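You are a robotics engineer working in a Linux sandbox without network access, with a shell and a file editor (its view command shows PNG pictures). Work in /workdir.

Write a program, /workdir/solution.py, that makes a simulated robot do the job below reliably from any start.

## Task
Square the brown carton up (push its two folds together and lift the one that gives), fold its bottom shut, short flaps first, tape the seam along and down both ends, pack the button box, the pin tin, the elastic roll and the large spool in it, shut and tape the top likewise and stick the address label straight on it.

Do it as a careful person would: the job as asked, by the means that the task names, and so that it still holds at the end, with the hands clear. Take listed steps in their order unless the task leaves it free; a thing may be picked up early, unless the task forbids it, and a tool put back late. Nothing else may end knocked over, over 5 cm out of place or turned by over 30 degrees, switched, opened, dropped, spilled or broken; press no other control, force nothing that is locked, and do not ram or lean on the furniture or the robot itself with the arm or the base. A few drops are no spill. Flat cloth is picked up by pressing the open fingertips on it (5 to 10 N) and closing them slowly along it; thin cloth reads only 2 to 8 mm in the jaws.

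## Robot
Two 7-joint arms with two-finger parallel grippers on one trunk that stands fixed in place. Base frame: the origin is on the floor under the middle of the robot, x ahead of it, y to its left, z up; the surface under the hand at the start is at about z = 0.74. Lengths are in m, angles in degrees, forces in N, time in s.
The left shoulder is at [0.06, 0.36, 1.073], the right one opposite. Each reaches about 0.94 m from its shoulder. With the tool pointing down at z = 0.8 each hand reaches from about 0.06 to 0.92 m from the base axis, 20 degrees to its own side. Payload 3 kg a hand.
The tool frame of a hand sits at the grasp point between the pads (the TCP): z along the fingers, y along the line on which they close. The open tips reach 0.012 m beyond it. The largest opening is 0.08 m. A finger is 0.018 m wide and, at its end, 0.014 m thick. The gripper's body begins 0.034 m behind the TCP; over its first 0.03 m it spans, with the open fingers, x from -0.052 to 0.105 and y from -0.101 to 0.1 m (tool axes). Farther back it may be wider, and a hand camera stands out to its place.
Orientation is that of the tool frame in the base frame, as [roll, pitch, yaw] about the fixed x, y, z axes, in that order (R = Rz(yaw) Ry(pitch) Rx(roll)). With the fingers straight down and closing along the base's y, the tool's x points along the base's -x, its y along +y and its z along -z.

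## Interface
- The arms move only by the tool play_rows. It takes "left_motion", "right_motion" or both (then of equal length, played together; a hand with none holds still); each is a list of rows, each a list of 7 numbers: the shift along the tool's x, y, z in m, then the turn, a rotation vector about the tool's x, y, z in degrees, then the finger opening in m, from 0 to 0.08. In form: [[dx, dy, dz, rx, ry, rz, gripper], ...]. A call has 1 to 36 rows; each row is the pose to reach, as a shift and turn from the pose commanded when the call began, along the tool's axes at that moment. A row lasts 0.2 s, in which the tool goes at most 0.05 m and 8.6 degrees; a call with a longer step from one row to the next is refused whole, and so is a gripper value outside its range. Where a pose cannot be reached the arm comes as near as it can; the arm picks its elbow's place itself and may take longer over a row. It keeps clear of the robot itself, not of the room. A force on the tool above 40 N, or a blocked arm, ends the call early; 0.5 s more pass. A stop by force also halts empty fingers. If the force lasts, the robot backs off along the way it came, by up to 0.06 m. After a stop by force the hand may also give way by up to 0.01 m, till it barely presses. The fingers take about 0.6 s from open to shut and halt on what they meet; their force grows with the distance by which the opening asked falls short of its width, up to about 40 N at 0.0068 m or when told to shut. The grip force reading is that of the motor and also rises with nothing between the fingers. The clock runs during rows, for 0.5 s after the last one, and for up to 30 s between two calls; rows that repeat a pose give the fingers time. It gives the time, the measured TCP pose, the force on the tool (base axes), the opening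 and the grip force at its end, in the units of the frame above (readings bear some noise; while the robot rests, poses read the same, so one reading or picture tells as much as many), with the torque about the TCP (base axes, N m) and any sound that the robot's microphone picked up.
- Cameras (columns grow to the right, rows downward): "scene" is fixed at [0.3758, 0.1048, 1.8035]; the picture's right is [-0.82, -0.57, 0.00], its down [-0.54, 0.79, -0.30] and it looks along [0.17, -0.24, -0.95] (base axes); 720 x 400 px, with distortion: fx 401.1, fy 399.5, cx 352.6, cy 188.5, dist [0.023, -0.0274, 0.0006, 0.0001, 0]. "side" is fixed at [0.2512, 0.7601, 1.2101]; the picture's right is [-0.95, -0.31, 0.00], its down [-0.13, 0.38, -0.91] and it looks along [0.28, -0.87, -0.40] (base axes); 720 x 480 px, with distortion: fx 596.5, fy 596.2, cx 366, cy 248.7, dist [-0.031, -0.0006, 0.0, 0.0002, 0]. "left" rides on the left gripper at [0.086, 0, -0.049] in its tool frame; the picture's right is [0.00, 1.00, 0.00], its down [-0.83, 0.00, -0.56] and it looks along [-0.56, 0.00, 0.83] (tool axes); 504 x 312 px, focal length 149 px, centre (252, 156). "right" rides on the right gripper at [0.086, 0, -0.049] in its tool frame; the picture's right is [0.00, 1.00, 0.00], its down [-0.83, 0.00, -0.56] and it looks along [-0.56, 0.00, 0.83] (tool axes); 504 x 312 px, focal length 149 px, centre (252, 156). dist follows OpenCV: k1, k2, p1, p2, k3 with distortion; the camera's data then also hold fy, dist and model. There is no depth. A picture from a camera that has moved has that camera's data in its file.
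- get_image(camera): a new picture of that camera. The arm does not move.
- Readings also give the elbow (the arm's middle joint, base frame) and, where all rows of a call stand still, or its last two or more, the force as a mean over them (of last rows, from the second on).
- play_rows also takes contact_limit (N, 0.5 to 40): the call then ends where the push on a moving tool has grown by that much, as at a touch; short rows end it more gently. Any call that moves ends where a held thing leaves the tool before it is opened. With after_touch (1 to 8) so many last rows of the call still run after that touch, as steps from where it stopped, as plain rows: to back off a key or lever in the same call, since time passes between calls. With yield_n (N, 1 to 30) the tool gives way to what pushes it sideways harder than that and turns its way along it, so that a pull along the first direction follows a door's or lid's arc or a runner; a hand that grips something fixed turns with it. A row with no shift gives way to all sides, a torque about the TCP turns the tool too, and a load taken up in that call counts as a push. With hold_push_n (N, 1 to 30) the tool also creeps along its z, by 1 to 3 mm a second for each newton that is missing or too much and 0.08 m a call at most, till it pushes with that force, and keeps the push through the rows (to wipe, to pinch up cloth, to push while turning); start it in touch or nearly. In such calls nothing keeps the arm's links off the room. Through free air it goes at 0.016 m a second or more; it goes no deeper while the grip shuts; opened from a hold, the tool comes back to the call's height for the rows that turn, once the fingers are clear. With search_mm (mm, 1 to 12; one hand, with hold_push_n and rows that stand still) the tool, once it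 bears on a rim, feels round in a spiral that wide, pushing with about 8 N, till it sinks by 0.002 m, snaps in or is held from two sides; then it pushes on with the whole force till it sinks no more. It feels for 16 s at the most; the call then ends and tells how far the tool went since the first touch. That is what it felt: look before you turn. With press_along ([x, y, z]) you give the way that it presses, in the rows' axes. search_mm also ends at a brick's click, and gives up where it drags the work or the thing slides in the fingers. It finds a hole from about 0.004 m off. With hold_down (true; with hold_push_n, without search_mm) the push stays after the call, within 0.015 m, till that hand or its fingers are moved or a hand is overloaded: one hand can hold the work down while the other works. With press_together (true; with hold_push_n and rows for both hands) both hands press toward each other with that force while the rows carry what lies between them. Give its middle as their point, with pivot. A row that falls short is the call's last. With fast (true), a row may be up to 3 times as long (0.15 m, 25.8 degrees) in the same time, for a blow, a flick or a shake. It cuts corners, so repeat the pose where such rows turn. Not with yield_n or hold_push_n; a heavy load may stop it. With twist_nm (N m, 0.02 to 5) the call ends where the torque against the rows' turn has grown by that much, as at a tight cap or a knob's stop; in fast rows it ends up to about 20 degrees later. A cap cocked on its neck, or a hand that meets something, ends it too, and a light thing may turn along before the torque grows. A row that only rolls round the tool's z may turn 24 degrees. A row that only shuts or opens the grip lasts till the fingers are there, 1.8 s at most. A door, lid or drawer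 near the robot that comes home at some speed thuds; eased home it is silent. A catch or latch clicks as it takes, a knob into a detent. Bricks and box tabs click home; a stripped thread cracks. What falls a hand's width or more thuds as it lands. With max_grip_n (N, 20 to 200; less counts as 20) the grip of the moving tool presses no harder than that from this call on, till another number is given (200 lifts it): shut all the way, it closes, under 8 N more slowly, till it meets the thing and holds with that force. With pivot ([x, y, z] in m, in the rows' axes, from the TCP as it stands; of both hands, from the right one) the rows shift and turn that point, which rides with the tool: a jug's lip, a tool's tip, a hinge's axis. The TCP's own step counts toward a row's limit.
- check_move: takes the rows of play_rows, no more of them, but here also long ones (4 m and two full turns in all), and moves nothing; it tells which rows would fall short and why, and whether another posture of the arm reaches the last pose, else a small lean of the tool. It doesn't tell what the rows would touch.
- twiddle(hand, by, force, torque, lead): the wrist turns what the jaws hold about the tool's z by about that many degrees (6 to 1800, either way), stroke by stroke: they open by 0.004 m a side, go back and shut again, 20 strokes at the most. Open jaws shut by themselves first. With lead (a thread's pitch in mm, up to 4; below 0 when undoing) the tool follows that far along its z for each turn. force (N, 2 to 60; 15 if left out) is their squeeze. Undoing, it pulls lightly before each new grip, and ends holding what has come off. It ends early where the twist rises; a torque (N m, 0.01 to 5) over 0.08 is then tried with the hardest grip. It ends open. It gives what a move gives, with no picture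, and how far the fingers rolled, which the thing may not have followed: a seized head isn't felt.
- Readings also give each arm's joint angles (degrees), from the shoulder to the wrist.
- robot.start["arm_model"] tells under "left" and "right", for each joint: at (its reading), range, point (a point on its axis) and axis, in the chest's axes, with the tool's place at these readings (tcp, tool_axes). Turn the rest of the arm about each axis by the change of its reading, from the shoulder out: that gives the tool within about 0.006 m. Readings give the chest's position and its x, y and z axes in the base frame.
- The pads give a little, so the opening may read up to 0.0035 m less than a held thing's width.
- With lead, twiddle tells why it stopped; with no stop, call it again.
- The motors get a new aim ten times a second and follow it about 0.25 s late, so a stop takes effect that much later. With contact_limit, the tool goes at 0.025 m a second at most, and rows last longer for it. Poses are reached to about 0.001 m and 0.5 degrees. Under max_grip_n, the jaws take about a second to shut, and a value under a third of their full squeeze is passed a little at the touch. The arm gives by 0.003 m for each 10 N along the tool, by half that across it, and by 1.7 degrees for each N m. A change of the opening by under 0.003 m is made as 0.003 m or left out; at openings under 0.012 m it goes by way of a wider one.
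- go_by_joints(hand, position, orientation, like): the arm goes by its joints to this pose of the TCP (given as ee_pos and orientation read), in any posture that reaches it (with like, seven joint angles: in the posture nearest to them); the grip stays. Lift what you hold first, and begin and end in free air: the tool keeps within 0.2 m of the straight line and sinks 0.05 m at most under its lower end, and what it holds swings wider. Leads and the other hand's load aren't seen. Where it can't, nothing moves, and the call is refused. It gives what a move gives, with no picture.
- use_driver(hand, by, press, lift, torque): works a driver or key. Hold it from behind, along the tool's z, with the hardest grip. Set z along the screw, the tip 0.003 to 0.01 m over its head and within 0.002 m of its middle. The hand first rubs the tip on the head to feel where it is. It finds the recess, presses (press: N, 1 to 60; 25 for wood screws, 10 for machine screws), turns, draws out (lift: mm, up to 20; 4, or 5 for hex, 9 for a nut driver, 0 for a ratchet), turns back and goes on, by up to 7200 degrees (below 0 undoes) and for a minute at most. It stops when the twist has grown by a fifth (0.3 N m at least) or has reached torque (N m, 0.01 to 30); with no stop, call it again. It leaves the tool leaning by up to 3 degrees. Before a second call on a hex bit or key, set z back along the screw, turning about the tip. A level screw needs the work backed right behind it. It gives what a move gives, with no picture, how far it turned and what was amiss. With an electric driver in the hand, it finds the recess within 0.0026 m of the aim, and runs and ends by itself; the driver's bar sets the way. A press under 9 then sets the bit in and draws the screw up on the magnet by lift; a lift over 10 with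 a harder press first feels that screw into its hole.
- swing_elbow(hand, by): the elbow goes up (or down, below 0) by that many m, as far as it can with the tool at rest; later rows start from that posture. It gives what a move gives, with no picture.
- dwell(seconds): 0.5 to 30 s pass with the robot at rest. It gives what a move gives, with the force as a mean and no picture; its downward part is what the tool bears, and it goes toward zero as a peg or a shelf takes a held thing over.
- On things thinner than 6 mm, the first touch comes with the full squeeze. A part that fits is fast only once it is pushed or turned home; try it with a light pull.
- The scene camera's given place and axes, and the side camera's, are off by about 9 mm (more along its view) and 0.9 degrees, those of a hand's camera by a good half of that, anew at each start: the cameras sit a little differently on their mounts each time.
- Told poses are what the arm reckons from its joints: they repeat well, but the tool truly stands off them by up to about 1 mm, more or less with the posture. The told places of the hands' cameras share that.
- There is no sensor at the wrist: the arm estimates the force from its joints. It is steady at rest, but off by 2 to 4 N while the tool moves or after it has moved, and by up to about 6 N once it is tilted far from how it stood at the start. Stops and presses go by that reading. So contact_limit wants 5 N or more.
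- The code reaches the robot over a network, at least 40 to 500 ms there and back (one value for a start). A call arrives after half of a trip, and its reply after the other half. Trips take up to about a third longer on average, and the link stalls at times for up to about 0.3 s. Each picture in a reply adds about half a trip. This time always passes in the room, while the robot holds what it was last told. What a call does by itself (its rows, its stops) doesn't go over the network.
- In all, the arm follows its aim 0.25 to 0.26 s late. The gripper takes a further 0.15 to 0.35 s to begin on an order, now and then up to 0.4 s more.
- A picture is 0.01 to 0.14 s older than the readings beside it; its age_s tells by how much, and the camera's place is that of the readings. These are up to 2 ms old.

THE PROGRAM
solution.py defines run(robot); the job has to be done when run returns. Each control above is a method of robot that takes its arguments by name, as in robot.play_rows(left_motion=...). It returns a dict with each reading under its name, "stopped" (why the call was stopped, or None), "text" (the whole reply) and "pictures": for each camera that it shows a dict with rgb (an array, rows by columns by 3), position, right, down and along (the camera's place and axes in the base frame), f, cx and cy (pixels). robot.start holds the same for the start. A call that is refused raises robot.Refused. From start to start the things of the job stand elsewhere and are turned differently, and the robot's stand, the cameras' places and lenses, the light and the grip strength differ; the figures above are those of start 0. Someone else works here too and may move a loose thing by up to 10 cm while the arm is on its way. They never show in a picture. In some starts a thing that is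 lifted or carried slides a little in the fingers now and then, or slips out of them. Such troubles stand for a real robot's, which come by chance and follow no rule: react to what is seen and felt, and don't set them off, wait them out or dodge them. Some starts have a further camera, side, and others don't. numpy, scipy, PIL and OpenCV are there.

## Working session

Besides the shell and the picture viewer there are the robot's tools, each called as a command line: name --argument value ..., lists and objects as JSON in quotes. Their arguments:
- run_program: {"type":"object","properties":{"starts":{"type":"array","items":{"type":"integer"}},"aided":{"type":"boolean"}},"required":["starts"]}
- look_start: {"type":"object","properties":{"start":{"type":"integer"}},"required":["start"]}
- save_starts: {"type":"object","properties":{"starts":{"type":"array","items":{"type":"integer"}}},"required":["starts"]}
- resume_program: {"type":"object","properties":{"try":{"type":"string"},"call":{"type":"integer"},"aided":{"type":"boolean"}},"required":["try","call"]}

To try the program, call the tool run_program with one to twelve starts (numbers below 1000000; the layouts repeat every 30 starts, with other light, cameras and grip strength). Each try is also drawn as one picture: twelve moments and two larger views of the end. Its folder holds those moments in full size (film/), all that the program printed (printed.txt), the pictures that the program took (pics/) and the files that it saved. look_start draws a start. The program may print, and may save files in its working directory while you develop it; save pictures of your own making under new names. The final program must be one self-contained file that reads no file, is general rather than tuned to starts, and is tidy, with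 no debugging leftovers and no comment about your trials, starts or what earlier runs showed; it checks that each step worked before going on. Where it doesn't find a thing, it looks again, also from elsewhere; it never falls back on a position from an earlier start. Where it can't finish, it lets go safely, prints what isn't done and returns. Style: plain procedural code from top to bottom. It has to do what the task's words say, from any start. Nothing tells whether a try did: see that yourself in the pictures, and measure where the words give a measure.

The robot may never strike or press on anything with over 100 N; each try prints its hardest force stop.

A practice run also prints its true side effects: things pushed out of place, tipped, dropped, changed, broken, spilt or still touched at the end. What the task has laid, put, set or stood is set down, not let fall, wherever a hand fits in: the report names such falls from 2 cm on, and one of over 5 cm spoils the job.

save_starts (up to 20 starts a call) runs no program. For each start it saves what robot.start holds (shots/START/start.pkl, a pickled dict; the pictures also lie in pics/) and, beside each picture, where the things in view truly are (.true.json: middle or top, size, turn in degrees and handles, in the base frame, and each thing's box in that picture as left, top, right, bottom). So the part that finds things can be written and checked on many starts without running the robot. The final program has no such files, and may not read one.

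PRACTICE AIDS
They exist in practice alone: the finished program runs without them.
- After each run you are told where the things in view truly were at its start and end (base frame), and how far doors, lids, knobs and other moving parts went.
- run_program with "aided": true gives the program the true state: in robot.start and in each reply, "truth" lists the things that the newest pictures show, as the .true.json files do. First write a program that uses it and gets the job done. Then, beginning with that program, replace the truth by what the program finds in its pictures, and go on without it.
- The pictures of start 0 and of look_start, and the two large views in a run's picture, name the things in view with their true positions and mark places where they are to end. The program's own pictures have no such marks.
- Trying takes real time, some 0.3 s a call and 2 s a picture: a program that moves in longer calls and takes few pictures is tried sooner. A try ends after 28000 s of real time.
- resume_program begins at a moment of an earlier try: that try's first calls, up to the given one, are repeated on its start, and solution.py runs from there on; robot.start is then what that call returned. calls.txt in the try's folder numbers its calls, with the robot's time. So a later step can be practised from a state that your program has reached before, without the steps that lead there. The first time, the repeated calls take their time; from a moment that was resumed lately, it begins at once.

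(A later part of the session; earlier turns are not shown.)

View /workdir/w/a.png

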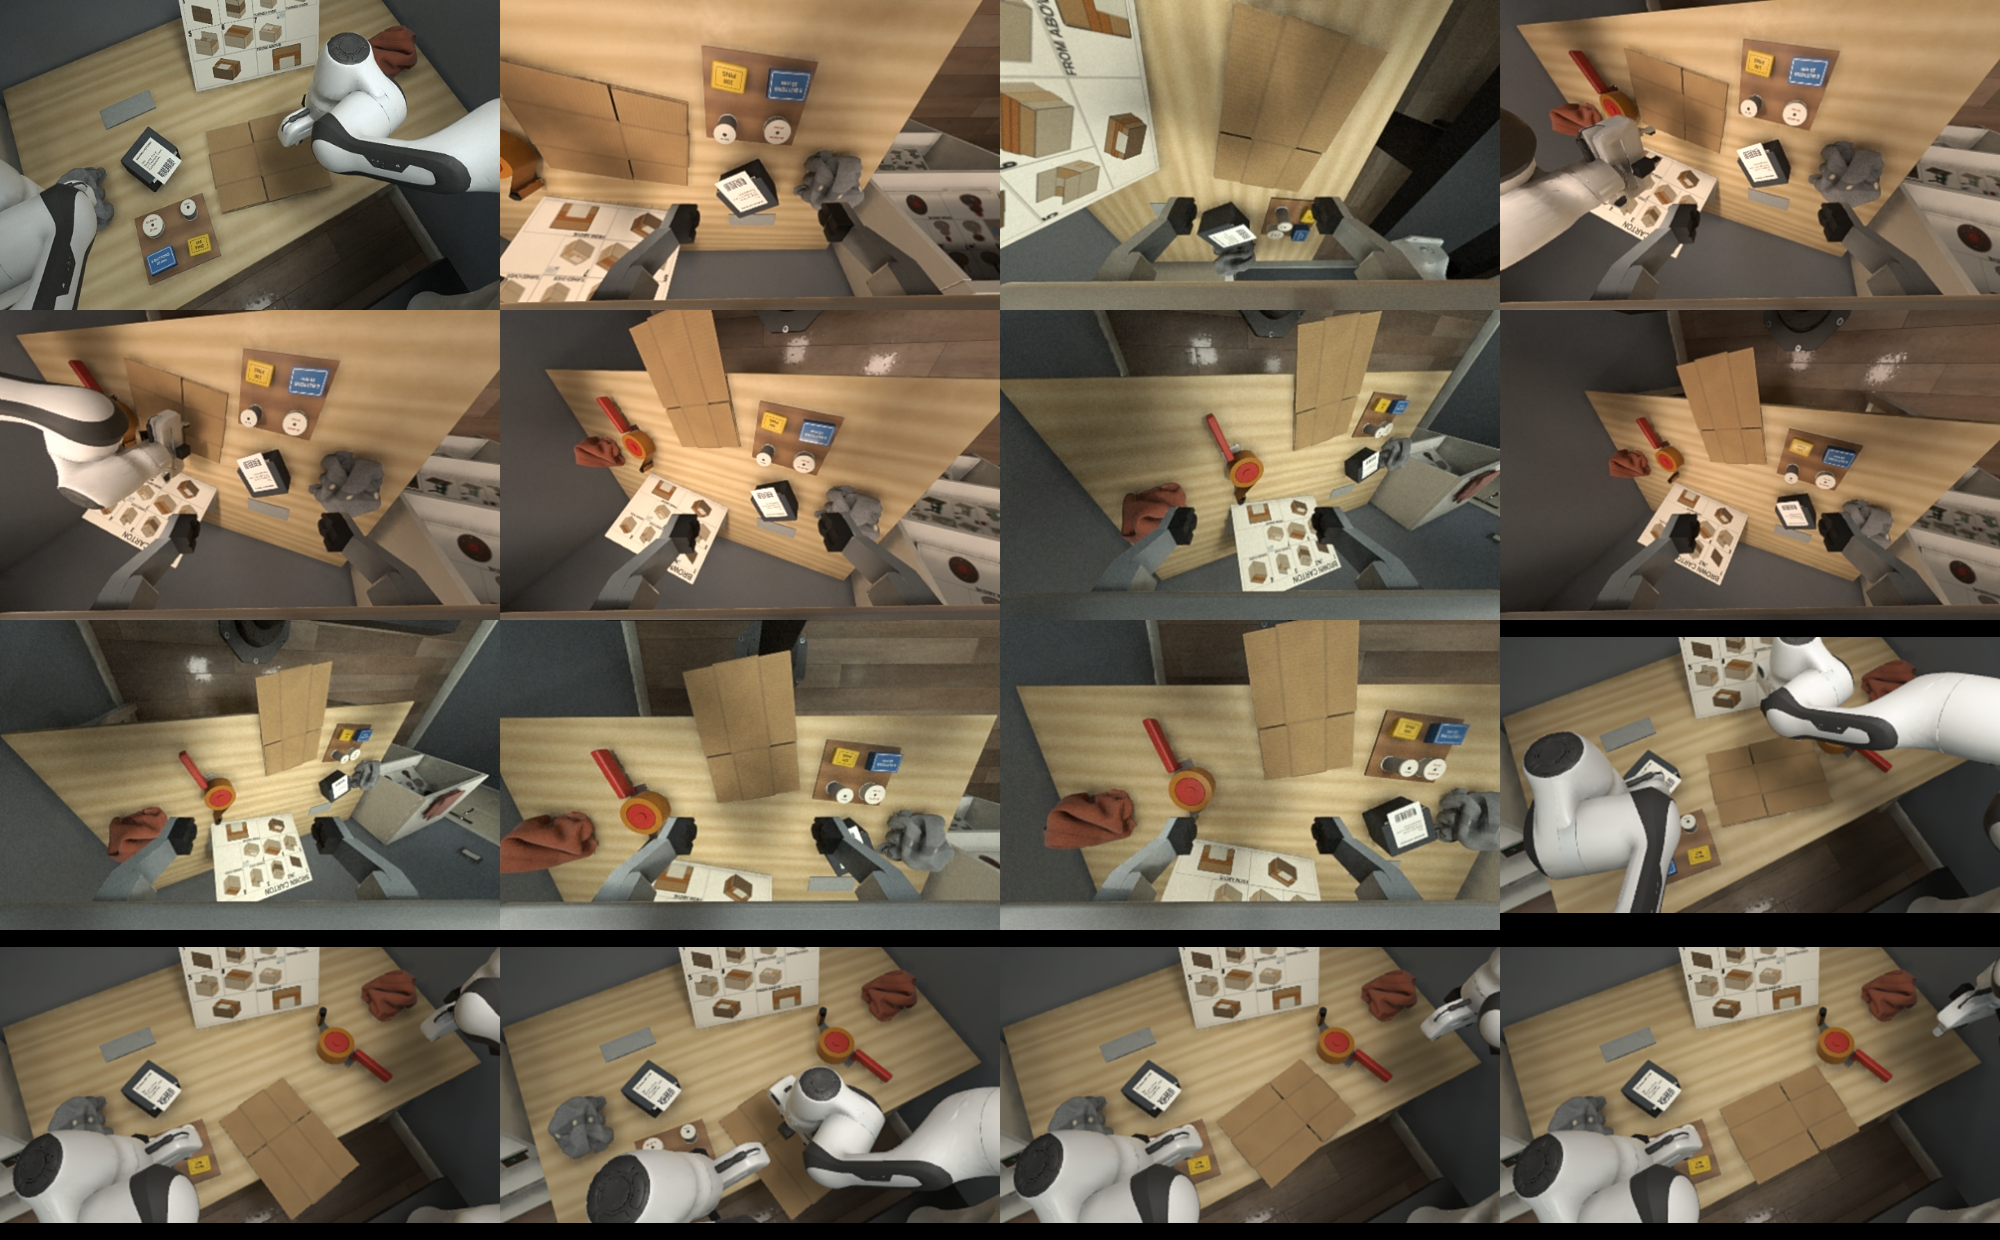

